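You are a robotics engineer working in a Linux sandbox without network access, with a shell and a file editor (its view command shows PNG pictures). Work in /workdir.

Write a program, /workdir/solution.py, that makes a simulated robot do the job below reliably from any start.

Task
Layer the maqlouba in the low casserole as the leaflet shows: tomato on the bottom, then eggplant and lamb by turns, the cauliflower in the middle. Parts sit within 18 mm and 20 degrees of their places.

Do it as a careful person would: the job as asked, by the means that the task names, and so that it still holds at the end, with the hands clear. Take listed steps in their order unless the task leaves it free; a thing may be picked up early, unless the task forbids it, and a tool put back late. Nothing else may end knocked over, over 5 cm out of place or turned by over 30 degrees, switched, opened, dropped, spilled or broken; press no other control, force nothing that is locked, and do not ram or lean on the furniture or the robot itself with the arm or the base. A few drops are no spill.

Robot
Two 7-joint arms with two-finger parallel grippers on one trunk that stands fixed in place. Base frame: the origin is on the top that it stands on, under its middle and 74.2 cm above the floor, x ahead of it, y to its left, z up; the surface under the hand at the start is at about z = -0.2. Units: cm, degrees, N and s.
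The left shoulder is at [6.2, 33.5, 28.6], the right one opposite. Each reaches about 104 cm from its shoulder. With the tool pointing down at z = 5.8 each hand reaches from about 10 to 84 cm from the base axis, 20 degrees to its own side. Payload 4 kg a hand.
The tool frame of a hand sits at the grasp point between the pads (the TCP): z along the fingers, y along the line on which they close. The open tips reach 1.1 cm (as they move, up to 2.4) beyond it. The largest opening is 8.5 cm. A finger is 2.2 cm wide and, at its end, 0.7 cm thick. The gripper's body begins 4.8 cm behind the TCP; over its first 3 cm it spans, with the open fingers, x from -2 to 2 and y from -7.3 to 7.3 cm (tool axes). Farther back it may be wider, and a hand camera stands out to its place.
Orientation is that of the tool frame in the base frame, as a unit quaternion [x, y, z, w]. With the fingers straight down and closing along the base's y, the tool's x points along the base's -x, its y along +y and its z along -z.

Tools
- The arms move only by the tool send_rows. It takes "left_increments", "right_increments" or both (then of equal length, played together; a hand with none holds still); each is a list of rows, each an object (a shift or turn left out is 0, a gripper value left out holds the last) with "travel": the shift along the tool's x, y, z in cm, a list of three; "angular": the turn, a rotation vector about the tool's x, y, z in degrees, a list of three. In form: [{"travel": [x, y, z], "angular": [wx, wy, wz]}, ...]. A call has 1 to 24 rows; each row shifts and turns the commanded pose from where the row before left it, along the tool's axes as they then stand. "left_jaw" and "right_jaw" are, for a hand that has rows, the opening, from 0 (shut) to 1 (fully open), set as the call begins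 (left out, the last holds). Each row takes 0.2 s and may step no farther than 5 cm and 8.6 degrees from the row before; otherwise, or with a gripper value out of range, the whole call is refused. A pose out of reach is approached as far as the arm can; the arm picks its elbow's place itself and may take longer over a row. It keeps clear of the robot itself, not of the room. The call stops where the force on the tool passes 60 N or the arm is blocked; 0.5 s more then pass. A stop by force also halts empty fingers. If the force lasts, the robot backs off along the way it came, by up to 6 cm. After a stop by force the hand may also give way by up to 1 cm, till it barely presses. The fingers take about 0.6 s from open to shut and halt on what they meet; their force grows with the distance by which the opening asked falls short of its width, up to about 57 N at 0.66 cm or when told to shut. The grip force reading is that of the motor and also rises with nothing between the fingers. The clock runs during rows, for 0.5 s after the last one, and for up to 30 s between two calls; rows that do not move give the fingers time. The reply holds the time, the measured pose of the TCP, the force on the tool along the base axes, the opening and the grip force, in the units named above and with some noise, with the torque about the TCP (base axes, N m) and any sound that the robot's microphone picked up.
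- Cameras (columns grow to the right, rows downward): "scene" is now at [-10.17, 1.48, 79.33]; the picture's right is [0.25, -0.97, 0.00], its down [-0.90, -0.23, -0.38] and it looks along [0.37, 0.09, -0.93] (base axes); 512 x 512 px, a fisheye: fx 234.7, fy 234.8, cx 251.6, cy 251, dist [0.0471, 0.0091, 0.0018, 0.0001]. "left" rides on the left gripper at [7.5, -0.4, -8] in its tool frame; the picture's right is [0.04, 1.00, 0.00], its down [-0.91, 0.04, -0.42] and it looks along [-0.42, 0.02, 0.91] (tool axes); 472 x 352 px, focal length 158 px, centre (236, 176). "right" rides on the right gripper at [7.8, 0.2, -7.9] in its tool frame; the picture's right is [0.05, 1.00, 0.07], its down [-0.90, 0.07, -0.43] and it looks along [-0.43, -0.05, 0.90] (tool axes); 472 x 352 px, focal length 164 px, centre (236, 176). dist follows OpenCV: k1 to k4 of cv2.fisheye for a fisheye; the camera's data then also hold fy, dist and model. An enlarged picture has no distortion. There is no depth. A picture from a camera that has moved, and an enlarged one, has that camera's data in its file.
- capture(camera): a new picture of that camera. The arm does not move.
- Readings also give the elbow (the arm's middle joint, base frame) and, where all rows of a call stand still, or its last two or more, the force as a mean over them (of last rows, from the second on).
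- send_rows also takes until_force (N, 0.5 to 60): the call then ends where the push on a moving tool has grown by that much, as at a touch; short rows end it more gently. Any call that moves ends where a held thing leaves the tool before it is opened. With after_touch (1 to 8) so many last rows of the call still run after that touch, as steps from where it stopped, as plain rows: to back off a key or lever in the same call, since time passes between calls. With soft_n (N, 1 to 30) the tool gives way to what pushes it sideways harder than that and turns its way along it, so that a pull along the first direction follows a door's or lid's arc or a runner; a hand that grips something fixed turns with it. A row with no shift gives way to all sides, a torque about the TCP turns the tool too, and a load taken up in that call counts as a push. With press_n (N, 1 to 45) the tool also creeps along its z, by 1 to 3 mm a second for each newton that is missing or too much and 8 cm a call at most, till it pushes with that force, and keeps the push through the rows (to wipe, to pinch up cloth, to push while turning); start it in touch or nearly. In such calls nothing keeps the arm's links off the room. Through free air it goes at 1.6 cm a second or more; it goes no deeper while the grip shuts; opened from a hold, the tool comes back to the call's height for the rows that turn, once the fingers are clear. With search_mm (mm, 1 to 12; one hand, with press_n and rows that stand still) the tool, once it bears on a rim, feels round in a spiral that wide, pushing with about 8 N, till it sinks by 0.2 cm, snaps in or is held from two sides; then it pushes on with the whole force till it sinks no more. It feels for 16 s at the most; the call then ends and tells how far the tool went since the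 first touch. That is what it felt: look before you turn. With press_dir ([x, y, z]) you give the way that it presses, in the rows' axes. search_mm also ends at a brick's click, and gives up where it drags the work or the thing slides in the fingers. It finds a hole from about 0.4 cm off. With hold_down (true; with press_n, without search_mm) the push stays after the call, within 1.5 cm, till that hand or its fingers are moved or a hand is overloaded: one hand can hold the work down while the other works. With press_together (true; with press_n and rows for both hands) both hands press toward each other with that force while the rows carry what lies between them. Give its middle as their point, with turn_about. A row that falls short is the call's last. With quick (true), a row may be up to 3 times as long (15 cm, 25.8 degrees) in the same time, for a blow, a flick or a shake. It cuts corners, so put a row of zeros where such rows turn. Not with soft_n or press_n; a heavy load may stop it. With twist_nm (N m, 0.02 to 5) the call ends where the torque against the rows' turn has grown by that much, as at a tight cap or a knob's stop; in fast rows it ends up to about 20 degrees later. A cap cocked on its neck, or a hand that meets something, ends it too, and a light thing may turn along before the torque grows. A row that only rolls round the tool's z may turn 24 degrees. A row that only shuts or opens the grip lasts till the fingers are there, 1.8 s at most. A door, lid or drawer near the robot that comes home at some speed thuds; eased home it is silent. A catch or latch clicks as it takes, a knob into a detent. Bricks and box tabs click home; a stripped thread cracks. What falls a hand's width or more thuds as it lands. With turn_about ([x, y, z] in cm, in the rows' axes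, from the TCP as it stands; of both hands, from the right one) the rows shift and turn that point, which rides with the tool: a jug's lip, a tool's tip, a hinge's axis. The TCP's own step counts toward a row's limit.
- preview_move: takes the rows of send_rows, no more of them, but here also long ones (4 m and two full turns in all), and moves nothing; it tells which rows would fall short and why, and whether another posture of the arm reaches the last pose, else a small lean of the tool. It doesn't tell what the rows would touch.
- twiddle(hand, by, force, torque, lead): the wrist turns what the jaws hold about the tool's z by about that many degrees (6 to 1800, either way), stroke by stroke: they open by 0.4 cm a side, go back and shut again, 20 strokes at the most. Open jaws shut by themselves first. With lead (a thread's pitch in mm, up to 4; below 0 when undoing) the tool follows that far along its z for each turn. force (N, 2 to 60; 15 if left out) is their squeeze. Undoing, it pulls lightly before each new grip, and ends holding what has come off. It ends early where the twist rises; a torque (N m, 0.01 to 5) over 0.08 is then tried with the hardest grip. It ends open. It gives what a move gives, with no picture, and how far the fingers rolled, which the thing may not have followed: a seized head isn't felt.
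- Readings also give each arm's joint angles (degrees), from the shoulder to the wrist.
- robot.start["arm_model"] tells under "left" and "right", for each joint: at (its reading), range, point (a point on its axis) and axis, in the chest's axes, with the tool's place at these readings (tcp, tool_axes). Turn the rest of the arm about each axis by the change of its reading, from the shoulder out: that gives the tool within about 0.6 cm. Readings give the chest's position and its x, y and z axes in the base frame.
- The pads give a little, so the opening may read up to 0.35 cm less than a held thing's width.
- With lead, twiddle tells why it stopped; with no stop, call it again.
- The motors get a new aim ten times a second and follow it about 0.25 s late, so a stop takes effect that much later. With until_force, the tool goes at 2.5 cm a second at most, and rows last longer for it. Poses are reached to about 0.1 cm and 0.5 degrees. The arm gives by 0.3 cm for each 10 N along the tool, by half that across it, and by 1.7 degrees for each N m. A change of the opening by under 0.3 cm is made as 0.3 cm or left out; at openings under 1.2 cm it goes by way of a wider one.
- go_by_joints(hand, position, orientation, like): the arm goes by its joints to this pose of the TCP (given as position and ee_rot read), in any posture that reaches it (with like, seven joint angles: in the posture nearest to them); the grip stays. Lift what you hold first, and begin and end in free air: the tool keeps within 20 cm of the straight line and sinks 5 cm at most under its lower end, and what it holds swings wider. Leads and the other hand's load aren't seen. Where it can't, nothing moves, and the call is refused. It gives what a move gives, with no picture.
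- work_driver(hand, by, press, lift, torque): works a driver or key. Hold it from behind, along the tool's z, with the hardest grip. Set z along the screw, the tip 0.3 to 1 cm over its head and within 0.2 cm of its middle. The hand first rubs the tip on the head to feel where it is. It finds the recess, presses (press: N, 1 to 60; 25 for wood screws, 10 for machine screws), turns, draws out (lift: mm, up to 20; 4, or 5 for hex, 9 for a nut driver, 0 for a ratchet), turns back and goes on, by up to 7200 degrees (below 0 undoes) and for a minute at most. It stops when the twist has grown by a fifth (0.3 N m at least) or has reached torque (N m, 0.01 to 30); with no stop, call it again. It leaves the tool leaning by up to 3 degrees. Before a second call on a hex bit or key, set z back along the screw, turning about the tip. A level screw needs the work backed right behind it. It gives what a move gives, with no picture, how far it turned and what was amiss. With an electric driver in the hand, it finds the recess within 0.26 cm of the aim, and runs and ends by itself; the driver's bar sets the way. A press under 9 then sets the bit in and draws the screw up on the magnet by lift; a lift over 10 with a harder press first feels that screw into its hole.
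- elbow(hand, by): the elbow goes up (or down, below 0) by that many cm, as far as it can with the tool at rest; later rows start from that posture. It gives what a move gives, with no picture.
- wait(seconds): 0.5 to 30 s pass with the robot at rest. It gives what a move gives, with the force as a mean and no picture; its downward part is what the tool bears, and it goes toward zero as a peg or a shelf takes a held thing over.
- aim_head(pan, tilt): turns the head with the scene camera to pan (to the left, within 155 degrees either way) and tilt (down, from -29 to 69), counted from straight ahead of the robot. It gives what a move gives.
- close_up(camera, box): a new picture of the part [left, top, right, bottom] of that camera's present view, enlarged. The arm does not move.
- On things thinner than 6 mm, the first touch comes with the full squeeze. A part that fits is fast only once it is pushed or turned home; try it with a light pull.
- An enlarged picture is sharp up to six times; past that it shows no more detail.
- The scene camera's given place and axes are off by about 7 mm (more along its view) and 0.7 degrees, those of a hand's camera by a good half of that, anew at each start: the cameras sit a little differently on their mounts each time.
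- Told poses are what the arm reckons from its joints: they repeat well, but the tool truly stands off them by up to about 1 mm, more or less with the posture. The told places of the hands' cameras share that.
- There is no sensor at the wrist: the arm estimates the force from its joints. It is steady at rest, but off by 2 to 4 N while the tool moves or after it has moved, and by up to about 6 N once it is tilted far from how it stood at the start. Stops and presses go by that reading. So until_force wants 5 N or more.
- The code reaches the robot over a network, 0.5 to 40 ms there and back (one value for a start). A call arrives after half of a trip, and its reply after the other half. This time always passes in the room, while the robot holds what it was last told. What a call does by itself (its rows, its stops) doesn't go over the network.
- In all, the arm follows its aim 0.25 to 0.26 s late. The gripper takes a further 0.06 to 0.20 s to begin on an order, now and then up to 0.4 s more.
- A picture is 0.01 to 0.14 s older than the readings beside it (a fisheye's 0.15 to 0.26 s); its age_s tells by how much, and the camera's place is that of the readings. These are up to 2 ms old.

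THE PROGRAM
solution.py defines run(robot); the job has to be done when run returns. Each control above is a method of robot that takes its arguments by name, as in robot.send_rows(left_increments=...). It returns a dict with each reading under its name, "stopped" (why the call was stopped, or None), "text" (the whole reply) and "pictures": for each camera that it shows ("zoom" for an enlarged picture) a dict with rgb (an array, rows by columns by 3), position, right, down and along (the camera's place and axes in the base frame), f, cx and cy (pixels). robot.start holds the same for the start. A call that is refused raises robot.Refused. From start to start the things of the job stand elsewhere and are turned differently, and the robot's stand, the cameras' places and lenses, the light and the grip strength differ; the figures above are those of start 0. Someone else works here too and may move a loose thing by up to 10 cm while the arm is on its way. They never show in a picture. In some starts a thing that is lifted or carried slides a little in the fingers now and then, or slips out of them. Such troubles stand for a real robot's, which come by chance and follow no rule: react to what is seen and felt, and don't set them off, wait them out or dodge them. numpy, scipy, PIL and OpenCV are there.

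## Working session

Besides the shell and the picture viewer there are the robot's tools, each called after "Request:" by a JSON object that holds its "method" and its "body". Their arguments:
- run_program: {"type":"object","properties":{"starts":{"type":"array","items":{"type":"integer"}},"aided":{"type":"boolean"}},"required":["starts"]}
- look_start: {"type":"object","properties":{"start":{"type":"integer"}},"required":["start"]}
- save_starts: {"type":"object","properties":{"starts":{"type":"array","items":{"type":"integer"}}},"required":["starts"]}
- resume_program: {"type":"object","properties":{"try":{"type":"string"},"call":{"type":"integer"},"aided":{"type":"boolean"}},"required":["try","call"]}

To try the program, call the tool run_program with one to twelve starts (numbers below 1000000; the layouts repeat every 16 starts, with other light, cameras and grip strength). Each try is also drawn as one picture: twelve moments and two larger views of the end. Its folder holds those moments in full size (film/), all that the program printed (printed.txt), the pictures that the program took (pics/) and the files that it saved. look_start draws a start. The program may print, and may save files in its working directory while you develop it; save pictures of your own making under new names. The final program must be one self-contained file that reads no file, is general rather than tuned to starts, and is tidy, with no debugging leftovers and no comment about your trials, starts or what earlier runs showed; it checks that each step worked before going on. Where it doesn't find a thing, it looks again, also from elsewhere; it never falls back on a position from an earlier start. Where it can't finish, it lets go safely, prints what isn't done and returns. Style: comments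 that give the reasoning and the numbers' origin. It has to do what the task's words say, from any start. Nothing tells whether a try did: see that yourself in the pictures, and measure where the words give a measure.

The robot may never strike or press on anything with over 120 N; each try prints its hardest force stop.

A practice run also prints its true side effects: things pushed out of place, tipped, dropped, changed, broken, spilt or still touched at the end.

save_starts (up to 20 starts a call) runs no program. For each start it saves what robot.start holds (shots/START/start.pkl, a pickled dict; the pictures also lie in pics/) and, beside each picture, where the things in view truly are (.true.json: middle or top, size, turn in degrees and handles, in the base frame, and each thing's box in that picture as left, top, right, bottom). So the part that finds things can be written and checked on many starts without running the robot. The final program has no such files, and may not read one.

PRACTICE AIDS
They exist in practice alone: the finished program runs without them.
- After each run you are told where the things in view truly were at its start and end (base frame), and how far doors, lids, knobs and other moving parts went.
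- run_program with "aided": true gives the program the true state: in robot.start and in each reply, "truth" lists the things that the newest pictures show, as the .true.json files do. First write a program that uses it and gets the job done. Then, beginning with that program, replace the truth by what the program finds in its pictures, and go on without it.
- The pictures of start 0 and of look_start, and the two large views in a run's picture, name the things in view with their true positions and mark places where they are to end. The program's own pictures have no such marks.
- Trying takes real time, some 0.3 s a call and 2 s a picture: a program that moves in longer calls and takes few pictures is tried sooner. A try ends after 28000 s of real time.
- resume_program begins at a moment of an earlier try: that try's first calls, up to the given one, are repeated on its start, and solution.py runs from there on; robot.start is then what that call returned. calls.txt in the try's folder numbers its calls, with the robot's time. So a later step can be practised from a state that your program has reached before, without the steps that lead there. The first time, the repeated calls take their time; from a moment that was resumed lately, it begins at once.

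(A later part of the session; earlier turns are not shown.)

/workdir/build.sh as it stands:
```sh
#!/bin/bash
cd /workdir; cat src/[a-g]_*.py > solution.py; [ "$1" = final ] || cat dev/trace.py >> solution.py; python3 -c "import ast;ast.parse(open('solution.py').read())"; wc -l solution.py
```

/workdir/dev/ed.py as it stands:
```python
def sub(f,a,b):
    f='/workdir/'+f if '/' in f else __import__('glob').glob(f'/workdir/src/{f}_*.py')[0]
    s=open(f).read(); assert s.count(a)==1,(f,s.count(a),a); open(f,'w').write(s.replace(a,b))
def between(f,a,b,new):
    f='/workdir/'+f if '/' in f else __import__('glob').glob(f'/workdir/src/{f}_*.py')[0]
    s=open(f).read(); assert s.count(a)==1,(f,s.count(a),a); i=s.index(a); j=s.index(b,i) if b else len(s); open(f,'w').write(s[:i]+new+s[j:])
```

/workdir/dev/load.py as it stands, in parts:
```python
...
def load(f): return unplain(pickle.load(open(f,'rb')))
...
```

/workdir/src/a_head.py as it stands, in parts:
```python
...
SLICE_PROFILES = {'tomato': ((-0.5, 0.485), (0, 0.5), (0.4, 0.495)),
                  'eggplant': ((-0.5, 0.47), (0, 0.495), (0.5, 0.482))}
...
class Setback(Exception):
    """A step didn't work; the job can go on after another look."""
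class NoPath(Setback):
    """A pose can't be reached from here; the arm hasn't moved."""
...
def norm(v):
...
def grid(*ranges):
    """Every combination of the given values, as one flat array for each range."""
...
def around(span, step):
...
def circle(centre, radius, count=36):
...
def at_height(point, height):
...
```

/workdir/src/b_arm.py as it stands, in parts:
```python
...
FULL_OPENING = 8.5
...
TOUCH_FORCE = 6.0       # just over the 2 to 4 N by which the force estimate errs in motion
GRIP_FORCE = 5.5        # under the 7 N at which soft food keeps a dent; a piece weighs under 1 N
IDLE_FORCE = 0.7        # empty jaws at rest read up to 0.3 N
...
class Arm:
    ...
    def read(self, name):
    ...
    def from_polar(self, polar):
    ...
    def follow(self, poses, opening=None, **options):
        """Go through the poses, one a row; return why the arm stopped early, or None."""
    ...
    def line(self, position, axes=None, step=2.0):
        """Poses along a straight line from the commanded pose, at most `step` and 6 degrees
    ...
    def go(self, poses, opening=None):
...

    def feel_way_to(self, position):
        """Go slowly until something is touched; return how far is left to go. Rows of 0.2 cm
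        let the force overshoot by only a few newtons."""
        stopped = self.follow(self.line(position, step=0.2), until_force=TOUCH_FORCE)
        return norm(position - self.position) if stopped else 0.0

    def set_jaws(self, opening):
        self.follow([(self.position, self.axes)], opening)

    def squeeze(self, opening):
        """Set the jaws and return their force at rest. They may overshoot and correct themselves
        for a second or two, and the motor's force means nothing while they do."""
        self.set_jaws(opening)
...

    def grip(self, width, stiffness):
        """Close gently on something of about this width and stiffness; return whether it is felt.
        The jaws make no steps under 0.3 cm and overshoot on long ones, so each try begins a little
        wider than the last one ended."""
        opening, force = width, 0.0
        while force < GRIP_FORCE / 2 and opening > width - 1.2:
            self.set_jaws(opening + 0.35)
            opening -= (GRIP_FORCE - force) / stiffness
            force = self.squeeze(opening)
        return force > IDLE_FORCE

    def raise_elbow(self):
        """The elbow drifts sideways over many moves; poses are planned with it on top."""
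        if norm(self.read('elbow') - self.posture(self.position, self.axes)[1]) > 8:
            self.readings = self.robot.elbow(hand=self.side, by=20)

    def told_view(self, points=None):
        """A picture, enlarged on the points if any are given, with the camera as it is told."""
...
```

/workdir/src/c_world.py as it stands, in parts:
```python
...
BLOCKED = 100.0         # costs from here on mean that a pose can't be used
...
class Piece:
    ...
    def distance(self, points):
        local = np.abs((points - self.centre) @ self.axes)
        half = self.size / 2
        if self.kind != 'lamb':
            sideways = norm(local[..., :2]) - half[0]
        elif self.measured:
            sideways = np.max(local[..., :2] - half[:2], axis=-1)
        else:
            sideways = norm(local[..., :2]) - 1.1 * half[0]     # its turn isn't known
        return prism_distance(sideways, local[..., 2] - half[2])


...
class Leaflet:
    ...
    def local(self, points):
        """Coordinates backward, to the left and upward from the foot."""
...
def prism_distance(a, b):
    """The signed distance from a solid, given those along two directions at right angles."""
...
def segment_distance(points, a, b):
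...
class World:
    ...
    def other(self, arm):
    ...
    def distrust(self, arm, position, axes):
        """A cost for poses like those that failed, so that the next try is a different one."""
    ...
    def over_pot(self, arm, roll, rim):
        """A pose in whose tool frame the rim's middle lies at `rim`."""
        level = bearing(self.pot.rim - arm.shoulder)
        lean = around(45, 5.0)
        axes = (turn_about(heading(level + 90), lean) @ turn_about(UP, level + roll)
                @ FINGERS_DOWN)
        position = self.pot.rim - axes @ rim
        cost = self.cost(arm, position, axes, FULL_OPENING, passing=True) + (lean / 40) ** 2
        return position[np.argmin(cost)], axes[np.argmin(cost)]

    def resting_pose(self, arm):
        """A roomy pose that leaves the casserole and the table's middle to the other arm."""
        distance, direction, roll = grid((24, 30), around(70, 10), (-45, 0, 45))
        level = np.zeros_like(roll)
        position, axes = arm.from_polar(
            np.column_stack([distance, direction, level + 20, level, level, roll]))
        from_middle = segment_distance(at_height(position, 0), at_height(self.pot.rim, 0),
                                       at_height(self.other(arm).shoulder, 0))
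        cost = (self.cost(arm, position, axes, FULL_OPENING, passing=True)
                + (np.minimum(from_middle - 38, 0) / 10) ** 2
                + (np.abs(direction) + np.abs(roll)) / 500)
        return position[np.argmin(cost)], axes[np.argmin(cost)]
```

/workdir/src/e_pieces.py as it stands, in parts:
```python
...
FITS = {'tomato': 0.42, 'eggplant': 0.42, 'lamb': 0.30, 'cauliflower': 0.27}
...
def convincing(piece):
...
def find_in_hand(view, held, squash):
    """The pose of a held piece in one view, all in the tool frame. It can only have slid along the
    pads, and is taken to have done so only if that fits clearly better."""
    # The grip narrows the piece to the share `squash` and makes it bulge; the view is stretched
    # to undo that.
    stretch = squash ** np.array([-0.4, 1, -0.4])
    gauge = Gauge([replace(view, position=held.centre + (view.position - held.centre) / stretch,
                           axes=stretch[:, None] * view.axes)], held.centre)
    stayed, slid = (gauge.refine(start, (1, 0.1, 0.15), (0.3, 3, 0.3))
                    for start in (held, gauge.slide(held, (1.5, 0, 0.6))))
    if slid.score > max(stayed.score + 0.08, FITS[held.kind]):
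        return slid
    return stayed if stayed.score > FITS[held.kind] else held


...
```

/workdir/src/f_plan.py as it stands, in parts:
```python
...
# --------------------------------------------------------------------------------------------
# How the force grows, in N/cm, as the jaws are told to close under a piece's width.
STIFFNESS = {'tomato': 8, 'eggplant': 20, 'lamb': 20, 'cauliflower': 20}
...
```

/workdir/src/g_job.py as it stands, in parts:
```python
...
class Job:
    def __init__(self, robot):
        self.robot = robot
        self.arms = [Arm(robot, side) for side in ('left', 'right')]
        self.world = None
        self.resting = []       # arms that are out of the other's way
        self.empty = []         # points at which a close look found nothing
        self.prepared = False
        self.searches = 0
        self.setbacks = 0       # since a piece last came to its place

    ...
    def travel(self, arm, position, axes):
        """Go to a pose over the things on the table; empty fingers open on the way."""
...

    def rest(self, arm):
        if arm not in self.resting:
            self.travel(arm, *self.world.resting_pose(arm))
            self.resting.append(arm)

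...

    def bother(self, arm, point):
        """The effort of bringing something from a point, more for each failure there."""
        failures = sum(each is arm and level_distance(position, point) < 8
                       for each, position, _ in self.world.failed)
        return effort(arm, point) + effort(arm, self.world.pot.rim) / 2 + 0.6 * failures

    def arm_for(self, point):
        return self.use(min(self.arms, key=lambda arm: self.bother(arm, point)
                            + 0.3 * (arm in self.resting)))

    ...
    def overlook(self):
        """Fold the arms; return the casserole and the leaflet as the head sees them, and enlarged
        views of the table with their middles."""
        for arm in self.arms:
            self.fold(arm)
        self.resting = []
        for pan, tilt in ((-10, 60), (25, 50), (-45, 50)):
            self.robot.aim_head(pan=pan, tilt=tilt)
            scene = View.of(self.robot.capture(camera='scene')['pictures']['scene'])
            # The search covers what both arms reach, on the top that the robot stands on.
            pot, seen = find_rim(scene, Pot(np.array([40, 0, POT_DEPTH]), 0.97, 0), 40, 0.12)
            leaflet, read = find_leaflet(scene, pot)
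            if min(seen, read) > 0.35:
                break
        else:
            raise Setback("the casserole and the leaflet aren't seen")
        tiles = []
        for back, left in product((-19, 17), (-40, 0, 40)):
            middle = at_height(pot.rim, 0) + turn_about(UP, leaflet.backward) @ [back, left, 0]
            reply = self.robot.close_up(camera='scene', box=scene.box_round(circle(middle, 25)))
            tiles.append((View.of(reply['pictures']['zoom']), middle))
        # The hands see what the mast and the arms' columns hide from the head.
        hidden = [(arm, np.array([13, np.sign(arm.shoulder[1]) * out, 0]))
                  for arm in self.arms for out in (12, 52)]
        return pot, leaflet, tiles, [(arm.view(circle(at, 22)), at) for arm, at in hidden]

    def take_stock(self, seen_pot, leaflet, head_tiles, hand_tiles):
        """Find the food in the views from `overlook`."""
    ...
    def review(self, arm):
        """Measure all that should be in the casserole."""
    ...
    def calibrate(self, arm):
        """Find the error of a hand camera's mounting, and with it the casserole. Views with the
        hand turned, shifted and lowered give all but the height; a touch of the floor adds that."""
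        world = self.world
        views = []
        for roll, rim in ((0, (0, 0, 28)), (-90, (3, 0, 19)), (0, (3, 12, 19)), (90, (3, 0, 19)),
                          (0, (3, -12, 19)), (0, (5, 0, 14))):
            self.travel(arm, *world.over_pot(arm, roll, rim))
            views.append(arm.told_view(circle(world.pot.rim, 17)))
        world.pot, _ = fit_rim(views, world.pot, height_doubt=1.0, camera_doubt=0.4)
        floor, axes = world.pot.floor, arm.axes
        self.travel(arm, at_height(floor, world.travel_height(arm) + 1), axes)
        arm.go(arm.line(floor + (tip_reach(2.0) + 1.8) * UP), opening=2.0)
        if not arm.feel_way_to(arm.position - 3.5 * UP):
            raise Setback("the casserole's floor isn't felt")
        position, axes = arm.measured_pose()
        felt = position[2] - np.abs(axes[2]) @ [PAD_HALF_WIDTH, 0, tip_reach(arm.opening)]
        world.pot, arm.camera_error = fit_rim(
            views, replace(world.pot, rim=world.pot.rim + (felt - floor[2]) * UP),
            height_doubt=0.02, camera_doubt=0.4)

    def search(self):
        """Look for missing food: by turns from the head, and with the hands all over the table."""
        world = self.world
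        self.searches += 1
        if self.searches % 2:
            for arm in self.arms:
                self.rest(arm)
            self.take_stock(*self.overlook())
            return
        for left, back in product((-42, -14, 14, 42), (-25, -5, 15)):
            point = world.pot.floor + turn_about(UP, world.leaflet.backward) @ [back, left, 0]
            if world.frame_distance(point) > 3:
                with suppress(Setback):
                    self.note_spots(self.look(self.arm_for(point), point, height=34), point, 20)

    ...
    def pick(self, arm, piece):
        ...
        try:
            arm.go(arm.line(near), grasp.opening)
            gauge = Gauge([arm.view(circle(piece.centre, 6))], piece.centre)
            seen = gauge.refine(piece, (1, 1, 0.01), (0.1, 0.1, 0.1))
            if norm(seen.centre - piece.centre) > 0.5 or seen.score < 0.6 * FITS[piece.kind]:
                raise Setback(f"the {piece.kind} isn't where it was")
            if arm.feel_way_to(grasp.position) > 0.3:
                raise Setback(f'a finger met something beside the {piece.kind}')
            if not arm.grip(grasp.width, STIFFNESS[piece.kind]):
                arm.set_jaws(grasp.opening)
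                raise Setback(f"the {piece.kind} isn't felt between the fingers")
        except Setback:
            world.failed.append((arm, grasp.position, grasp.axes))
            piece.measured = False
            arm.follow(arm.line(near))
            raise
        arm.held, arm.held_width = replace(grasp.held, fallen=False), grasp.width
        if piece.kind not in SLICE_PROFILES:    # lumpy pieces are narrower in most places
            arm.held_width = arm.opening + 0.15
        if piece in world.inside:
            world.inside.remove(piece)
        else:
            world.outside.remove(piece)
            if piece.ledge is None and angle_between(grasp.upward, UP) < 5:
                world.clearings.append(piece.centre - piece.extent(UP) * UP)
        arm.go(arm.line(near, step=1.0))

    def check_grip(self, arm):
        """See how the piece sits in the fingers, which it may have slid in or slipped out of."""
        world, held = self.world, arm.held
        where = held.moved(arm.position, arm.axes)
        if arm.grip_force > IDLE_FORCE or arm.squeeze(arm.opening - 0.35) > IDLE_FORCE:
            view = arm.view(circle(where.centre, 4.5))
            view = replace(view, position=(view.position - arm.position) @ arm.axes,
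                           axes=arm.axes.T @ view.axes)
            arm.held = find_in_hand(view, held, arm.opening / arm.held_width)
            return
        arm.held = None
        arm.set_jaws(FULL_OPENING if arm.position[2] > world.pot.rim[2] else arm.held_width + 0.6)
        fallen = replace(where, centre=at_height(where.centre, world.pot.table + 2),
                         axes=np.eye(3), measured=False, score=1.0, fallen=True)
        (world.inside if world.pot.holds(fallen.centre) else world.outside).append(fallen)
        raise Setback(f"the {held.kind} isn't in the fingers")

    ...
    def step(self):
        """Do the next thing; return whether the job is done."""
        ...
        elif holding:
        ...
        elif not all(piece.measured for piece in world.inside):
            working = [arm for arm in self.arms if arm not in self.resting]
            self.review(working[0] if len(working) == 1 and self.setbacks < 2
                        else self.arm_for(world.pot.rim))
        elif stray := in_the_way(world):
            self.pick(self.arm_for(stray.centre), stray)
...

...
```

View /workdir/runs/021_start1/film.png

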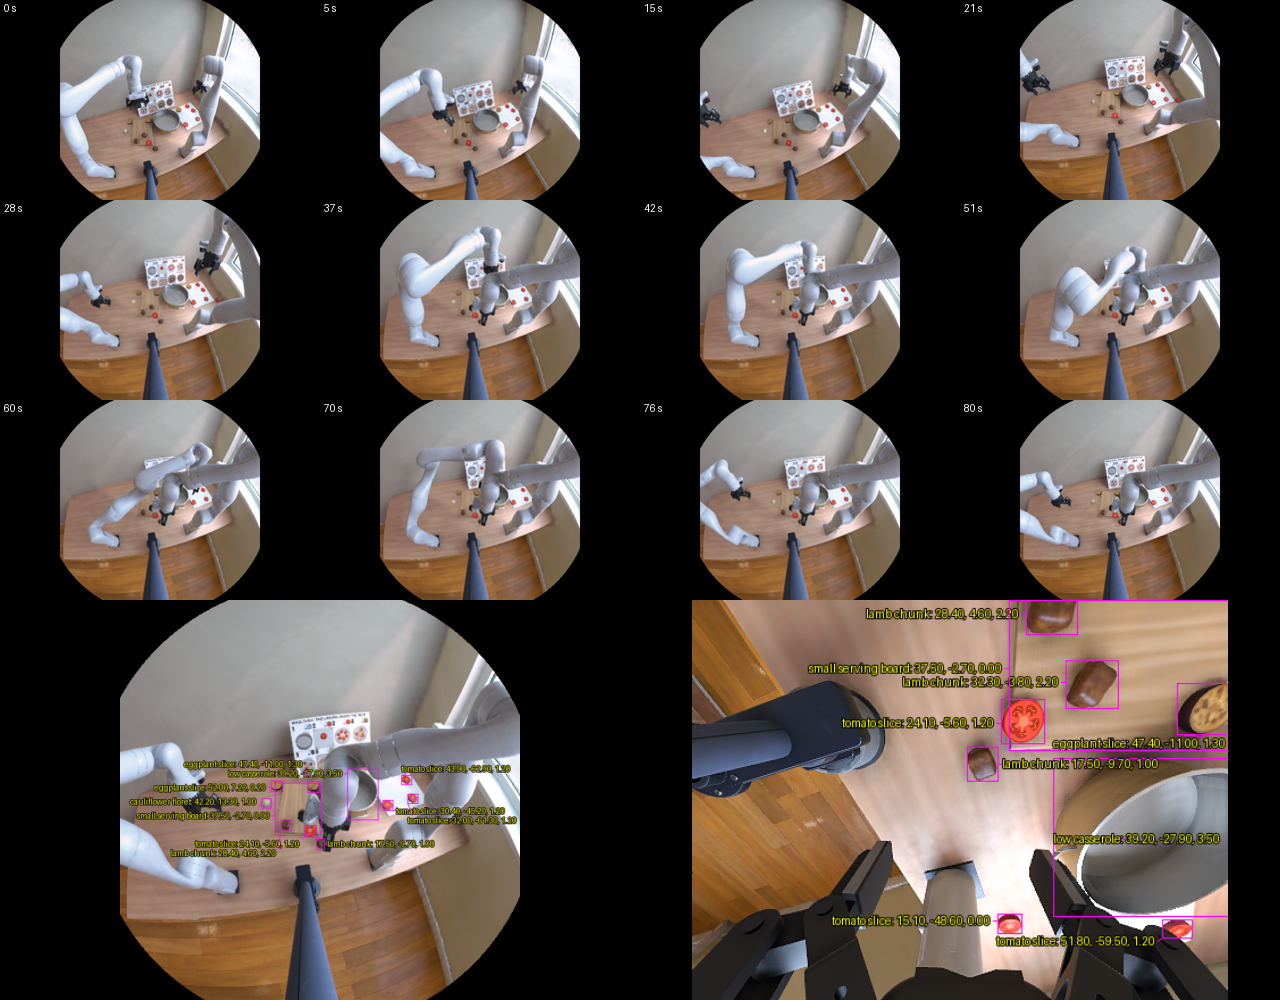

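```bash
cd /workdir && python - <<'E'
import sys; sys.path.insert(0,'dev')
from ed import *
between('b','    def feel_way_to','    def set_jaws','''    def feel_way_to(self, position):
        """Go slowly until something is touched; return how far is left to go. Rows of 0.2 cm
        let the force overshoot by only a few newtons. The force estimate can fake a touch, so
        only one that comes again at the same spot counts."""
        left = np.inf
        while self.follow(self.line(position, step=0.2), until_force=TOUCH_FORCE):
            before, left = left, norm(position - self.position)
            if left < 0.3 or left > before - 0.5:
                return left
        return 0.0

''')
between('b','    def grip(self, width, stiffness):','    def raise_elbow','''    def grip(self, width, step, tries):
        """Close by `step` under a width, and by more such steps while the force is low. The jaws
        make no move under 0.3 cm and overshoot on long ones, so each step has a short run-up."""
        for opening in width - step * np.arange(1, tries + 1):
            self.set_jaws(opening + 0.5)
            if self.squeeze(opening) > HOLDING_FORCE:
                break

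''')
sub('b','''GRIP_FORCE = 5.5        # under the 7 N at which soft food keeps a dent; a piece weighs under 1 N''','''HOLDING_FORCE = 3.0     # ample for pieces that weigh under 1 N''')
between('f','# How the force grows','LIFT =','''# How far under a piece's width the jaws are told to close. Each such step adds some 4 N, so the
# grip stays under the 7 N at which soft food keeps a dent. Lumpy pieces may need several steps.
SQUEEZE = {'tomato': 0.55, 'eggplant': 0.33, 'lamb': 0.2, 'cauliflower': 0.2}
''')
sub('g','''            if not arm.grip(grasp.width, STIFFNESS[piece.kind]):
                arm.set_jaws(grasp.opening)
                raise Setback(f"the {piece.kind} isn't felt between the fingers")
''','')
between('g','        arm.held, arm.held_width = replace(grasp.held','        if piece in world.inside','''        lumpy = piece.kind not in SLICE_PROFILES
        arm.grip(grasp.width, SQUEEZE[piece.kind], 5 if lumpy else 1)
        arm.held = replace(grasp.held, fallen=False)
        arm.held_width = arm.opening + 0.15 if lumpy else grasp.width
''')
between('g','        if arm.grip_force > IDLE_FORCE or arm.squeeze','        arm.held = None','''        view = arm.view(circle(where.centre, 4.5))
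        view = replace(view, position=(view.position - arm.position) @ arm.axes,
                       axes=arm.axes.T @ view.axes)
        seen = find_in_hand(view, held, arm.opening / arm.held_width)
        # The pads' edges alone give an outline some support, and a tomato may press very lightly.
        if arm.grip_force > IDLE_FORCE or (convincing(seen) and seen.score > 0.45):
            arm.held = seen if convincing(seen) else held
            return
''')
sub('e','''    if slid.score > max(stayed.score + 0.08, FITS[held.kind]):
        return slid
    return stayed if stayed.score > FITS[held.kind] else held
''','''    return slid if slid.score > stayed.score + 0.08 else stayed
''')
sub('c','''        return prism_distance(sideways, local[..., 2] - half[2])''','''        # Heights are known better than outlines, so room above counts fourfold.
        over = local[..., 2] - half[2]
        return prism_distance(sideways, np.maximum(over, 4 * over))''')
sub('c','''        cost = self.cost(arm, position, axes, FULL_OPENING, passing=True) + (lean / 40) ** 2
''','''        cost = self.cost(arm, position, axes, FULL_OPENING, passing=True) + (lean / 40) ** 2
        if cost.min() >= BLOCKED:
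            raise NoPath("the hand can't look down on the casserole")
''')
between('c','    def resting_pose',None,'''    def resting_pose(self, arm, point):
        """A roomy pose that leaves the casserole and a point to the other arm; of nearly equal
        ones, that in which the arm is already."""
        distance, direction, roll = grid((19, 24, 30), around(90, 10), (-45, 0, 45))
        level = np.zeros_like(roll)
        position, axes = arm.from_polar(
            np.column_stack([distance, direction, level + 24, level, level, roll]))
        apart = np.minimum(*(segment_distance(*(at_height(each, 0) for each in
                                                (position, work, self.other(arm).shoulder)))
                             for work in (self.pot.rim, point)))
        cost = (self.cost(arm, position, axes, FULL_OPENING, passing=True)
                + (np.minimum(apart - 38, 0) / 10) ** 2 + (np.abs(direction) + np.abs(roll)) / 500
                + self.distrust(arm, position, axes) + 0.5 * (norm(position - arm.position) > 1))
        return position[np.argmin(cost)], axes[np.argmin(cost)]


''')
sub('g',"        self.resting = []       # arms that are out of the other's way\n","        self.busy = None        # the arm that worked last\n")
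between('g','    def rest(self, arm):','    def bother','''    def rest(self, arm, point):
        """Take an arm out of the way of work at a point and at the casserole."""
        position, axes = self.world.resting_pose(arm, point)
        if norm(position - arm.position) > 1:
            self.travel(arm, position, axes)

    def use(self, arm, point):
        self.rest(self.world.other(arm), point)
        self.busy = arm
        return arm

''')
sub('g',"+ 0.3 * (arm in self.resting)))","- 0.3 * (arm is self.busy)), point)")
sub('g',"        self.resting = []\n","")
sub('g','''            for arm in self.arms:
                self.rest(arm)
            self.take_stock''','''            for arm in self.arms:
                self.rest(arm, world.pot.rim)
            self.take_stock''')
sub('g','''        for arm in self.arms:
            self.rest(arm)
        for arm in self.arms:
            self.calibrate(self.use(arm))
''','''        self.take_stock(pot, leaflet, *tiles)       # roughly, to learn where the table is free
        for arm in self.arms:
            self.calibrate(self.use(arm, pot.rim))
''')
between('g','            working = [arm','        elif stray','''            self.review(self.use(self.busy, world.pot.rim) if self.setbacks < 2
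                        else self.arm_for(world.pot.rim))
''')
sub('g',"                self.rest(arm)\n","                self.rest(arm, self.world.pot.rim)\n")
sub('g','''            self.travel(arm, *world.over_pot(arm, roll, rim))
            views.append(arm.told_view(circle(world.pot.rim, 17)))
''','''            with suppress(NoPath):
                self.travel(arm, *world.over_pot(arm, roll, rim))
                views.append(arm.told_view(circle(world.pot.rim, 17)))
        if len(views) < 3:
            raise Setback("the hand can't look at the casserole from enough sides")
''')
E
./build.sh; python -c "
import json;L=json.load(open('dev/layouts.json'));print(type(L),str(L)[:900])"
```

```text
1810 solution.py
<class 'dict'> {'0': [{'name': 'low casserole', 'centre': [34.5, -5.5, 4.0], 'size': [24.7, 31.7, 8.4], 'yaw': -87.0, 'tilt': 0, 'foot_top_z': [-0.2, 8.2]}, {'name': 'tomato slice', 'centre': [59.4, -31.8, 0.4], 'size': [5.5, 5.5, 1.2], 'yaw': -49.0, 'tilt': 0, 'foot_top_z': [-0.2, 1.0]}, {'name': 'tomato slice', 'centre': [21.8, -42.0, 1.5], 'size': [5.5, 5.5, 1.2], 'yaw': 49.0, 'tilt': 0, 'foot_top_z': [0.9, 2.1]}, {'name': 'tomato slice', 'centre': [40.8, -44.1, 1.5], 'size': [5.5, 5.5, 1.2], 'yaw': -97.0, 'tilt': 0, 'foot_top_z': [0.9, 2.1]}, {'name': 'tomato slice', 'centre': [10.0, 2.0, 0.4], 'size': [5.5, 5.5, 1.2], 'yaw': -76.0, 'tilt': 0, 'foot_top_z': [-0.2, 1.0]}, {'name': 'tomato slice', 'centre': [28.9, -27.7, 1.5], 'size': [5.5, 5.5, 1.2], 'yaw': 124.0, 'tilt': 0, 'foot_top_z': [0.9, 2.1]}, {'name': 'tomato slice', 'centre': [41.2, -32.0, 1.5], 'size': [5.5, 5.5, 1.2], 'yaw': 76.0, 'tilt'
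```

```bash
cd /workdir && cat > dev/sum.py <<'E'
import sys,glob,re,numpy as np
def vec(s): return np.array([float(x) for x in s.split()])
for d in sorted(glob.glob(f'/workdir/runs/{int(sys.argv[1]):03d}_start'+(sys.argv[2] if len(sys.argv)>2 else '*'))):
    L=open(d+'/log.txt').read().split('\n'); print('==',d.split('/')[-1]); t=''; out=[]; last=''; ez=[]
    for l in L:
        l=l.replace(' ledge',''); m=re.search(r'err \[(.*?)\] T(\d+)',l); bad=False
        if m:
            e=vec(m[1]); bad=np.linalg.norm(e)>.5 or abs(int(re.findall(r' t(\d+) s',l)[-1])-int(m[2]))>9
        if 'inspect' in l:
            t=l.split()[0]
            if m: ez.append(e[2])
            if bad or 'None' in l: out.append(l)
        elif l.startswith('  review'):
            last=l
            if '!' in l or 'MISS' in l or bad: out.append(t+' review '+l.split()[1]+' '+' '.join(w for w in l.split() if '!' in w or 'MISS' in w)+(l.split('|')[1] if bad else ''))
        elif l.startswith('  hand'):
            if bad or np.linalg.norm(vec(re.search(r'd\[(.*?)\]',l)[1]))>.6 or float(l.split('F')[-1])<.8: out.append(t+l)
        elif l.startswith('  jaws'):
            if not .8<float(re.search(r'F([\d.]+)',l)[1])<8: out.append(t+l)
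        elif l.startswith(('  grasp','  release')):
            if 'None' in l or float(re.search(r' c([\d.]+)',l)[1])>3.5: out.append(t+l)
        elif l.startswith(('  near','stock','calibrate','  locate_pot False')) or (l.startswith('  touched') and not t) or 'STOP' in l and 'held thing' in l: pass
        elif l.startswith('  touched') and float(l.split()[2])<.3: pass
        elif l.startswith('cpu'): out.append(l[l.index('}')+1:])
        elif l: out.append(t+' '+l.replace('Trying again: ','~').replace('; the commanded pose is now the measured one',''))
    for l in out[:int(sys.argv[3]) if len(sys.argv)>3 else 22]: print(re.sub(r' +',' ',l)[:170])
    print(len(out),'lines; ez',np.round([min(ez),max(ez)],2) if ez else '',last.split('|')[0])
E
python dev/sum.py 21 3
```

```text
== 021_start3
405s jaws 4.21 -> 4.35 F8.3 [ 0.4 -2.1 2.9]
453s ~stopped in row 7 (right hand): the held thing left the tool.
453s jaws 5.28 -> 5.31 F0.1 [-0.5 -1.5 0.9]
453s ~the eggplant isn't in the fingers.
493s inspect right eggp [27.84 9.83 1.24] 3 -> None
602s inspect right eggp [ 45.39 -17.8 1.24] 3 -> None
621s grasp None
621s ~no grasp of the eggplant has room.
775s touched, left 1.88 [-1.2 -1.2 0.9]
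775s ~a finger met something beside the lamb.
800s grasp None
800s ~no grasp of the lamb has room.
818s grasp None
818s ~no grasp of the lamb has room.
832s review 2 l0.7/56!
15 lines; ez [-0.03  0.17]   review 2 t0.3/47 t0.1/31 t0.3/29 e0.3/71 e0.2/71 e0.2/65 l0.1/40 l0.4/62 l0.5/54 c0.3/53 t0.2/22 t0.2/22 t0.2/43 t0.3/48  
```

Request:
{"method": "run_program", "body": {"starts": [1,0,4,5,9,10], "aided": true}}

```text
start 1: the program ran to its end; ended at 694 s after 429 calls; force stops 0; side effects: none; picture: runs/022_start1/film.png
truly, at the start (base frame, cm): low casserole middle [39.2, -27.9, 3.5], turned -91.0 degrees; tomato slice middle [30.4, -45.2, 1.2], turned -149.0 degrees; tomato slice middle [15.1, -48.6, 0.0], turned 174.0 degrees; tomato slice middle [28.7, -76.0, 0.0], turned 11.0 degrees; tomato slice middle [43.9, -62.9, 1.2], turned 41.0 degrees; tomato slice middle [32.0, -61.3, 1.2], turned -97.0 degrees; tomato slice middle [24.1, -5.6, 1.2], turned -102.0 degrees; tomato slice middle [51.8, -59.5, 1.2], turned 25.0 degrees; eggplant slice middle [50.2, -47.3, 1.4], turned 56.0 degrees; lamb chunk middle [17.5, -9.7, 1.0], turned -80.0 degrees; eggplant slice middle [52.0, 7.2, 0.2], turned 44.0 degrees; lamb chunk middle [32.3, -3.8, 2.2], turned 52.0 degrees; eggplant slice middle [47.4, -11.0, 1.3], turned 172.0 degrees; lamb chunk middle [28.4, 4.6, 2.2], turned 162.0 degrees; cauliflower floret middle [42.2, 13.3, 1.0], turned 69.0 degrees; white cutting board middle [40.9, -55.5, 0.0], turned -82.0 degrees
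truly, at the end (base frame, cm): low casserole middle [39.2, -27.9, 3.5], turned -91.0 degrees; tomato slice middle [33.4, -24.3, 0.5], turned 164.0 degrees; tomato slice middle [45.0, -24.5, 0.5], turned 113.0 degrees; tomato slice middle [39.1, -34.7, 0.5], turned 55.0 degrees; tomato slice middle [39.1, -27.8, 0.5], turned 40.0 degrees; tomato slice middle [45.1, -31.3, 0.5], turned -98.0 degrees; tomato slice middle [39.3, -21.0, 0.5], turned -59.0 degrees; tomato slice middle [33.3, -31.2, 0.5], turned 25.0 degrees; eggplant slice middle [45.4, -28.0, 1.9], turned 41.0 degrees; lamb chunk middle [33.5, -27.7, 2.7], turned -91.0 degrees; eggplant slice middle [35.9, -33.3, 1.9], turned 43.0 degrees; lamb chunk middle [42.0, -32.9, 2.7], turned 27.0 degrees; eggplant slice middle [36.0, -22.3, 1.9], turned 111.0 degrees; lamb chunk middle [42.2, -23.1, 2.7], turned 149.0 degrees; cauliflower floret middle [39.2, -28.0, 2.7], turned 53.0 degrees; white cutting board middle [40.9, -55.5, 0.0], turned -82.0 degrees

start 0: the program ran to its end; ended at 810 s after 480 calls; force stops 0; side effects: none; picture: runs/022_start0/film.png
truly, at the start (base frame, cm): low casserole middle [34.5, -5.5, 4.0], turned -87.0 degrees; tomato slice middle [59.4, -31.8, 0.4], turned -49.0 degrees; tomato slice middle [21.8, -42.0, 1.5], turned 49.0 degrees; tomato slice middle [40.8, -44.1, 1.5], turned -97.0 degrees; tomato slice middle [10.0, 2.0, 0.4], turned -76.0 degrees; tomato slice middle [28.9, -27.7, 1.5], turned 124.0 degrees; tomato slice middle [41.2, -32.0, 1.5], turned 76.0 degrees; tomato slice middle [20.5, -28.2, 1.5], turned -12.0 degrees; eggplant slice middle [16.3, 30.4, 0.5], turned 168.0 degrees; lamb chunk middle [18.8, 15.4, 2.6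], turned -10.0 degrees; eggplant slice middle [34.3, 21.8, 1.8], turned -114.0 degrees; lamb chunk middle [24.5, 17.6, 2.6], turned -149.0 degrees; eggplant slice middle [43.8, 31.8, 1.7], turned -156.0 degrees; lamb chunk middle [29.2, 34.1, 1.4], turned -47.0 degrees; cauliflower floret middle [41.8, 14.8, 2.7], turned 30.0 degrees; leaflet middle [61.4, -4.2, 13.0], turned -87.0 degrees
truly, at the end (base frame, cm): low casserole middle [34.5, -5.5, 4.0], turned -87.0 degrees; tomato slice middle [34.5, -5.5, 0.9], turned -17.0 degrees; tomato slice middle [40.6, -8.8, 0.9], turned -173.0 degrees; tomato slice middle [28.8, -9.3, 0.9], turned -94.0 degrees; tomato slice middle [28.3, -2.3, 0.9], turned -117.0 degrees; tomato slice middle [34.1, 1.4, 0.9], turned 129.0 degrees; tomato slice middle [40.4, -1.8, 0.9], turned 78.0 degrees; tomato slice middle [34.7, -12.5, 0.9], turned 5.0 degrees; eggplant slice middle [31.4, -11.4, 2.3], turned -114.0 degrees; lamb chunk middle [37.0, -0.3, 3.1], turned -30.0 degrees; eggplant slice middle [40.7, -5.3, 2.3], turned -111.0 degrees; lamb chunk middle [37.6, -10.5, 3.1], turned -147.0 degrees; eggplant slice middle [30.8, 0.0, 2.3], turned -148.0 degrees; lamb chunk middle [28.7, -5.7, 3.1], turned -89.0 degrees; cauliflower floret middle [34.1, -5.5, 3.2], turned -49.0 degrees; white cutting board middle [32.0, -38.5, 0.3], turned -91.0 degrees

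start 4: the program ran to its end; ended at 860 s after 499 calls; force stops 0; side effects: none; picture: runs/022_start4/film.png
truly, at the start (base frame, cm): low casserole middle [29.4, -16.6, 3.6], turned -95.0 degrees; tomato slice middle [29.9, 12.6, 1.2], turned -36.0 degrees; tomato slice middle [6.1, -43.8, 0.0], turned -111.0 degrees; tomato slice middle [21.5, -60.0, 0.0], turned 100.0 degrees; tomato slice middle [30.6, -53.7, 1.1], turned -25.0 degrees; tomato slice middle [37.8, -36.0, 1.1], turned 154.0 degrees; tomato slice middle [41.4, -50.5, 0.6], turned -160.0 degrees; eggplant slice middle [11.6, 19.6, 0.1], turned -125.0 degrees; lamb chunk middle [9.8, 8.1, 0.9], turned 133.0 degrees; eggplant slice middle [20.3, -33.9, 1.3], turned 24.0 degrees; lamb chunk middle [23.0, 6.5, 2.2], turned 37.0 degrees; eggplant slice middle [25.5, 24.2, 0.1], turned -164.0 degrees; lamb chunk middle [36.3, 2.8, 2.2], turned -26.0 degrees; cauliflower floret middle [40.2, 18.4, 2.2], turned -153.0 degrees; leaflet middle [56.8, -16.2, 12.6], turned -91.0 degrees; white cutting board middle [27.8, -43.8, -0.1], turned -99.0 degrees
truly, at the end (base frame, cm): low casserole middle [29.4, -16.6, 3.6], turned -95.0 degrees; tomato slice middle [29.5, -16.6, 0.5], turned -40.0 degrees; tomato slice middle [23.4, -12.4, 0.5], turned -100.0 degrees; tomato slice middle [29.0, -23.7, 0.5], turned 111.0 degrees; tomato slice middle [22.9, -19.6, 0.5], turned -79.0 degrees; tomato slice middle [30.1, -9.4, 0.5], turned -16.0 degrees; tomato slice middle [35.9, -13.6, 0.5], turned -150.0 degrees; tomato slice middle [35.2, -20.7, 0.5], turned 180.0 degrees; eggplant slice middle [36.0, -17.1, 1.9], turned -130.0 degrees; lamb chunk middle [32.9, -11.6, 2.7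], turned 145.0 degrees; eggplant slice middle [25.6, -22.0, 1.9], turned 49.0 degrees; lamb chunk middle [23.3, -16.1, 2.7], turned 85.0 degrees; eggplant slice middle [26.6, -10.5, 1.9], turned -139.0 degrees; lamb chunk middle [31.9, -22.0, 2.7], turned 25.0 degrees; cauliflower floret middle [29.3, -16.5, 2.8], turned -157.0 degrees; white cutting board middle [27.8, -43.8, -0.1], turned -99.0 degrees

start 5: the program ran to its end; ended at 804 s after 469 calls; force stops 0; side effects: none; picture: runs/022_start5/film.png
truly, at the start (base frame, cm): low casserole middle [34.6, -5.0, 3.8], turned -94.0 degrees; tomato slice middle [26.2, 28.6, 1.4], turned -148.0 degrees; tomato slice middle [20.1, -34.7, 1.4], turned -147.0 degrees; tomato slice middle [11.3, -23.0, 0.2], turned 35.0 degrees; tomato slice middle [27.0, -37.6, 1.4], turned -76.0 degrees; tomato slice middle [45.8, -34.3, 1.0], turned 119.0 degrees; tomato slice middle [27.8, -46.6, 1.4], turned 21.0 degrees; eggplant slice middle [36.6, 26.6, 1.5], turned -72.0 degrees; lamb chunk middle [44.4, 17.9, 2.4], turned 58.0 degrees; eggplant slice middle [34.5, -26.4, 1.6], turned 92.0 degrees; lamb chunk middle [14.5, 6.8, 1.2], turned 15.0 degrees; eggplant slice middle [38.5, 34.3, 0.4], turned 118.0 degrees; lamb chunk middle [51.5, 31.5, 1.4], turned -34.0 degrees; cauliflower floret middle [37.8, 13.4, 2.4], turned -13.0 degrees; leaflet middle [61.3, -8.3, 12.9], turned -96.0 degrees; small serving board middle [36.1, 20.2, 0.2], turned -95.0 degrees
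truly, at the end (base frame, cm): low casserole middle [34.6, -5.0, 3.8], turned -94.0 degrees; tomato slice middle [35.1, 2.1, 0.7], turned -152.0 degrees; tomato slice middle [41.0, -1.9, 0.7], turned 29.0 degrees; tomato slice middle [34.6, -5.0, 0.7], turned 29.0 degrees; tomato slice middle [40.6, -8.8, 0.7], turned -139.0 degrees; tomato slice middle [28.8, -1.1, 0.7], turned -66.0 degrees; tomato slice middle [34.2, -12.0, 0.7], turned 96.0 degrees; tomato slice middle [28.4, -8.1, 0.7], turned 46.0 degrees; eggplant slice middle [31.0, -10.5, 2.1], turned -76.0 degrees; lamb chunk middle [37.2, -10.2, 2.9], turned 25.0 degrees; eggplant slice middle [41.0, -5.4, 2.1], turned 89.0 degrees; lamb chunk middle [28.9, -4.7, 2.9], turned 85.0 degrees; eggplant slice middle [31.5, 1.1, 2.1], turned 130.0 degrees; lamb chunk middle [37.8, -0.1, 2.9], turned -34.0 degrees; cauliflower floret middle [34.5, -5.1, 3.0], turned 73.0 degrees; white cutting board middle [29.8, -33.4, 0.2], turned -97.0 degrees

start 9: the program ran to its end; ended at 829 s after 483 calls; force stops 0; side effects: none; picture: runs/022_start9/film.png
truly, at the start (base frame, cm): low casserole middle [29.0, -21.2, 3.4], turned -89.0 degrees; tomato slice middle [0.5, -43.2, -0.2], turned -73.0 degrees; tomato slice middle [16.5, -39.7, 0.9], turned -123.0 degrees; tomato slice middle [37.2, -53.1, 0.9], turned 133.0 degrees; tomato slice middle [30.8, -47.1, 0.9], turned 114.0 degrees; tomato slice middle [34.0, -62.5, 0.9], turned 29.0 degrees; tomato slice middle [39.8, -39.6, 0.9], turned 147.0 degrees; tomato slice middle [45.0, -54.9, 0.9], turned -91.0 degrees; eggplant slice middle [9.5, 8.1, 0.5], turned -111.0 degrees; lamb chunk middle [29.9, 17.1, 0.8], turned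 -95.0 degrees; eggplant slice middle [11.6, -2.0, 0.8], turned -57.0 degrees; lamb chunk middle [14.7, 17.4, 0.8], turned 92.0 degrees; eggplant slice middle [37.1, 15.0, 0.7], turned -63.0 degrees; lamb chunk middle [27.2, -0.1, 1.9], turned -168.0 degrees; cauliflower floret middle [8.3, -10.9, 0.8], turned 117.0 degrees; leaflet middle [56.0, -20.7, 12.4], turned -89.0 degrees
truly, at the end (base frame, cm): low casserole middle [29.1, -21.3, 3.4], turned -89.0 degrees; tomato slice middle [23.0, -17.9, 0.3], turned 18.0 degrees; tomato slice middle [23.1, -25.1, 0.3], turned -138.0 degrees; tomato slice middle [35.3, -24.6, 0.3], turned 105.0 degrees; tomato slice middle [29.1, -14.1, 0.3], turned 84.0 degrees; tomato slice middle [29.2, -28.4, 0.3], turned 0.0 degrees; tomato slice middle [35.2, -17.5, 0.3], turned -152.0 degrees; tomato slice middle [28.9, -21.3, 0.3], turned -90.0 degrees; eggplant slice middle [25.5, -15.5, 1.7], turned -156.0 degrees; lamb chunk middle [23.3, -21.3, 2.5], turned -91.0 degrees; eggplant slice middle [25.7, -27.1, 1.7], turned -25.0 degrees; lamb chunk middle [32.2, -26.3, 2.5], turned 32.0 degrees; eggplant slice middle [35.6, -21.0, 1.7], turned -62.0 degrees; lamb chunk middle [32.0, -15.9, 2.5], turned 152.0 degrees; cauliflower floret middle [28.9, -21.2, 2.6], turned 74.0 degrees; white cutting board middle [30.8, -49.9, -0.3], turned -86.0 degrees

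start 10: the program ran to its end; ended at 960 s after 572 calls; force stops 0; side effects: none; picture: runs/022_start10/film.png
truly, at the start (base frame, cm): low casserole middle [44.8, -22.8, 3.6], turned -58.0 degrees; tomato slice middle [35.9, -46.1, 0.4], turned -22.0 degrees; tomato slice middle [42.1, -57.1, 0.4], turned 78.0 degrees; tomato slice middle [58.7, -69.0, 0.4], turned -9.0 degrees; tomato slice middle [79.3, -52.2, 1.2], turned 77.0 degrees; tomato slice middle [61.5, -40.8, 1.6], turned -126.0 degrees; tomato slice middle [20.3, -2.5, 1.6], turned -149.0 degrees; tomato slice middle [77.0, -39.4, 1.6], turned 172.0 degrees; eggplant slice middle [8.6, -12.9, 0.5], turned -122.0 degrees; lamb chunk middle [23.0, -19.5, 2.5], turned 41.0 degrees; eggplant slice middle [70.1, -30.8, 1.7], turned -80.0 degrees; lamb chunk middle [26.8, -12.7, 2.5], turned 38.0 degrees; eggplant slice middle [35.3, 11.0, 0.5], turned 162.0 degrees; lamb chunk middle [16.2, 3.2, 1.2], turned -175.0 degrees; cauliflower floret middle [35.9, 0.6, 2.6], turned -97.0 degrees; small serving board middle [26.3, -6.1, 0.4], turned -47.0 degrees
truly, at the end (base frame, cm): low casserole middle [44.8, -22.8, 3.6], turned -58.0 degrees; tomato slice middle [41.4, -17.0, 0.8], turned 118.0 degrees; tomato slice middle [48.1, -28.1, 0.8], turned 34.0 degrees; tomato slice middle [47.6, -17.3, 0.8], turned 99.0 degrees; tomato slice middle [41.8, -28.5, 0.8], turned 18.0 degrees; tomato slice middle [51.3, -22.2, 0.8], turned -110.0 degrees; tomato slice middle [44.7, -22.8, 0.8], turned -166.0 degrees; tomato slice middle [38.5, -22.9, 0.8], turned -81.0 degrees; eggplant slice middle [49.9, -19.8, 2.1], turned 75.0 degrees; lamb chunk middle [49.6, -25.4,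 2.8], turned 62.0 degrees; eggplant slice middle [44.9, -28.4, 2.1], turned -108.0 degrees; lamb chunk middle [44.7, -17.3, 2.8], turned 2.0 degrees; eggplant slice middle [39.6, -19.9, 2.1], turned 134.0 degrees; lamb chunk middle [39.9, -25.8, 2.8], turned 122.0 degrees; cauliflower floret middle [44.6, -22.6, 2.9], turned 175.0 degrees
```

```bash
cd /workdir && python dev/sum.py 22
```

```text
== 022_start0
251s jaws 4.94 -> 5.04 F0.8 [-0.9 -2.9 0.2]
449s jaws 5.58 -> 5.77 F9.1 [-0.8 1.1 -0.2]
490s jaws 5.58 -> 5.77 F8.9 [0.7 0.1 0.8]
542s hand d[ 0.22 -0.2 0.78] r[-0. 2. 0.] eggp [ 31.28 -11.22 11.26] t2 s0.74 err [0.18 0.08 0.16] T1 w-0.14 F4.8
632s jaws 4.66 -> 4.68 F0.0 [-0.7 0. -0.2]
632s jaws 4.46 -> 4.47 F0.2 [-0.7 0.2 0.8]
632s jaws 4.26 -> 4.45 F0.1 [ 0.6 -1. 0.9]
632s jaws 4.06 -> 4.29 F8.5 [ 0.5 -0.9 1.6]
692s ~the lamb isn't where it was.
716s inspect left lamb [29.25 34.1 1.27] 3 -> None
722s ~stopped in row 1 (left hand): the held thing left the tool.
722s release c3.97 [28.71 -6.04 4.52] lean8 j[ 4. 47. -22.]
765s hand d[-0.26 0.06 0.75] r[-0. 0. 0.] caul [41.71 15.05 11.97] t0 s0.49 err [-0.09 0.25 -0.73] T0 w-0.15 F6.0
765s hand d[-0.31 -0.01 0.66] r[ 0. 0. -0.] caul [34.71 -5.4 11.31] t0 s0.52 err [ 0.41 0.3 -1.29] T0 w-0.15 F5.9
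14 lines; ez [-0.13  0.2 ]   review 2 t0.1/59 t0.2/34 t0.1/26 t0.1/27 e0.2/68 e0.3/68 e0.2/63 l0.3/55 l0.2/45 t0.2/24 t0.2/26 l0.3/49 c0.7/56 t0.1/22  
== 022_start1
443s jaws 5.45 -> 5.52 F8.7 [-1.1 2.1 3.7]
524s jaws 3.60 -> 3.60 F8.4 [0.5 0.7 2.3]
2 lines; ez [-0.07  0.11]   review 2 t0.2/57 t0.2/23 t0.2/28 t0.1/34 t0.1/26 t0.1/28 e0.2/71 e0.1/72 e0.1/69 l0.4/52 l0.2/54 l0.2/54 c0.1/54 t0.2/28  
== 022_start10
118s ~stopped in row 5 (right hand): the held thing left the tool.
118s hand d[-0.19 -0.05 0.09] r[ 0. -1. 0.] toma [20.58 -2.61 11.14] t1 s0.10 err [ 0.18 -0.11 9.54] T0 w-0.64 F0.0
118s ~the tomato isn't in the fingers.
188s ~stopped in row 11 (right hand): the held thing left the tool.
188s hand d[-0.14 0.03 0.07] r[ 0. 0. -0.] toma [ 57.48 -44.43 10.86] t2 s0.13 err [-4.02 -3.63 9.26] T0 w-0.56 F0.2
188s ~the tomato isn't in the fingers.
225s inspect right toma [ 57.43 -44.28 1.97] 3 -> None
272s ~stopped in row 12 (right hand): the held thing left the tool.
272s hand d[ 0.28 -0.2 -0.08] r[-0. 0. 0.] toma [ 48.21 -23.6 11.34] t1 s0.07 err [-2.99 -1.5 10.54] T0 w-0.64 F0.1
272s ~the tomato isn't in the fingers.
272s review 2 t1.1/64!
272s review 3 t1.1/61!
494s ~stopped in row 20 (right hand): the held thing left the tool.
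494s hand d[-0.04 -0.02 0.13] r[-0. -5. -0.] toma [ 41.4 -17.34 11.09] t5 s0.20 err [-0.2 0.76 10.29] T0 w-0.56 F0.1
494s ~the tomato isn't in the fingers.
494s review 2 t0.6/73!
494s review 3 t0.6/69!
748s jaws 4.19 -> 4.20 F0.1 [0.4 0.2 1.6]
748s jaws 3.99 -> 4.00 F0.7 [0.2 0.2 1.9]
800s jaws 4.19 -> 4.24 F0.0 [-0.8 -0.5 1.4]
800s jaws 3.99 -> 4.04 F0.0 [-0.7 -0.4 2. ]
856s jaws 4.19 -> 4.16 F0.1 [ 0.3 -0.5 -1.1]
25 lines; ez [0.   0.31]   review 2 t0.2/55 t0.5/28 t0.3/32 t0.1/28 t0.5/30 e0.1/74 e0.2/71 e0.2/68 l0.3/56 l0.2/58 l0.1/37 t0.1/26 c0.2/66 t0.2/23  
== 022_start4
334s touched, left 0.31 [0.1 0. 0.5]
334s ~the hand can't look at a place.
334s ~the hand can't look at a place.
385s grasp c3.85 w5.6 o6.5 lean37 dir-130 held[ 0.72 -0. 1.84] j[-19. 33. -2.]
435s ~the eggplant isn't where it was.
512s inspect right eggp [11.56 19.61 0.12] 3 -> None
618s jaws 4.74 -> 4.72 F0.1 [ 0.1 -0.6 0.4]
618s jaws 4.54 -> 4.52 F0.0 [ 0. -0.4 0.2]
618s jaws 4.14 -> 4.32 F9.0 [-0.4 -0.3 0.4]
683s jaws 4.74 -> 4.72 F0.0 [ 0.3 0.2 -1.6]
683s jaws 4.54 -> 4.52 F0.2 [ 0.4 -0.1 -1.7]
745s review 2 l0.4/47!
12 lines; ez [-0.02  0.2 ]   review 2 t0.2/54 t0.2/26 t0.3/30 t0.2/23 e0.1/73 e0.2/64 e0.2/67 l0.1/49 l0.2/58 t0.2/29 l0.3/46 t0.3/24 c0.2/59 t0.2/28  
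== 022_start5
111s ~the tomato isn't where it was.
185s inspect right toma [ 45.85 -34.26 1.12] 3 -> None
281s ~the hand can't look at a place.
372s grasp c4.03 w5.5 o6.4 lean37 dir-70 held[0.72 0. 1.86] j[-45. 35. -4.]
616s ~stopped in row 1 (right hand): the held thing left the tool.
665s grasp c11.47 w4.9 o6.7 lean0 dir-33 held[-0. 0. 0.94] j[-0. 33. 59.]
665s release c5.73 [37.86 -0.29 3.93] lean60 j[ 42. 87. 152.]
665s release c5.37 [37.73 -0.27 3.82] lean61 j[ 42. 87. 152.]
713s jaws 3.50 -> 3.77 F9.1 [ 3.6 -0.4 -0.1]
9 lines; ez [-0.02  0.17]   review 2 t0.1/55 t0.1/27 t0.2/25 t0.1/27 e0.4/77 e0.1/69 e0.2/70 l0.3/50 l0.4/56 l0.3/56 t0.1/32 t0.2/28 c0.3/52 t0.1/34  
== 022_start9
336s ~the hand can't look at a place.
336s ~the hand can't look at a place.
531s review 2 MISSING
585s jaws 4.73 -> 4.72 F0.0 [ 0.6 1.1 -1.1]
585s jaws 4.53 -> 4.53 F0.2 [ 0.2 1.5 -1.4]
585s jaws 4.13 -> 4.33 F10.1 [ 0.2 1.2 -0.4]
652s jaws 3.54 -> 3.85 F8.9 [0.5 2.2 1.9]
713s jaws 4.73 -> 4.72 F0.1 [ 0. -0.3 1.7]
713s jaws 4.53 -> 4.53 F0.0 [ 0.1 -0.2 1.7]
713s jaws 4.33 -> 4.33 F0.0 [ 0.9 -0.7 1.1]
782s jaws 4.16 -> 4.28 F0.7 [-0.1 1.2 2.5]
11 lines; ez [-0.1  0.2]   review 2 t0.3/56 t0.1/29 t0.2/28 t0.1/24 t0.2/23 t0.2/25 e0.2/72 e0.2/71 e0.2/64 l0.2/50 l0.4/50 l0.4/41 c0.3/52 t0.2/27  
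```

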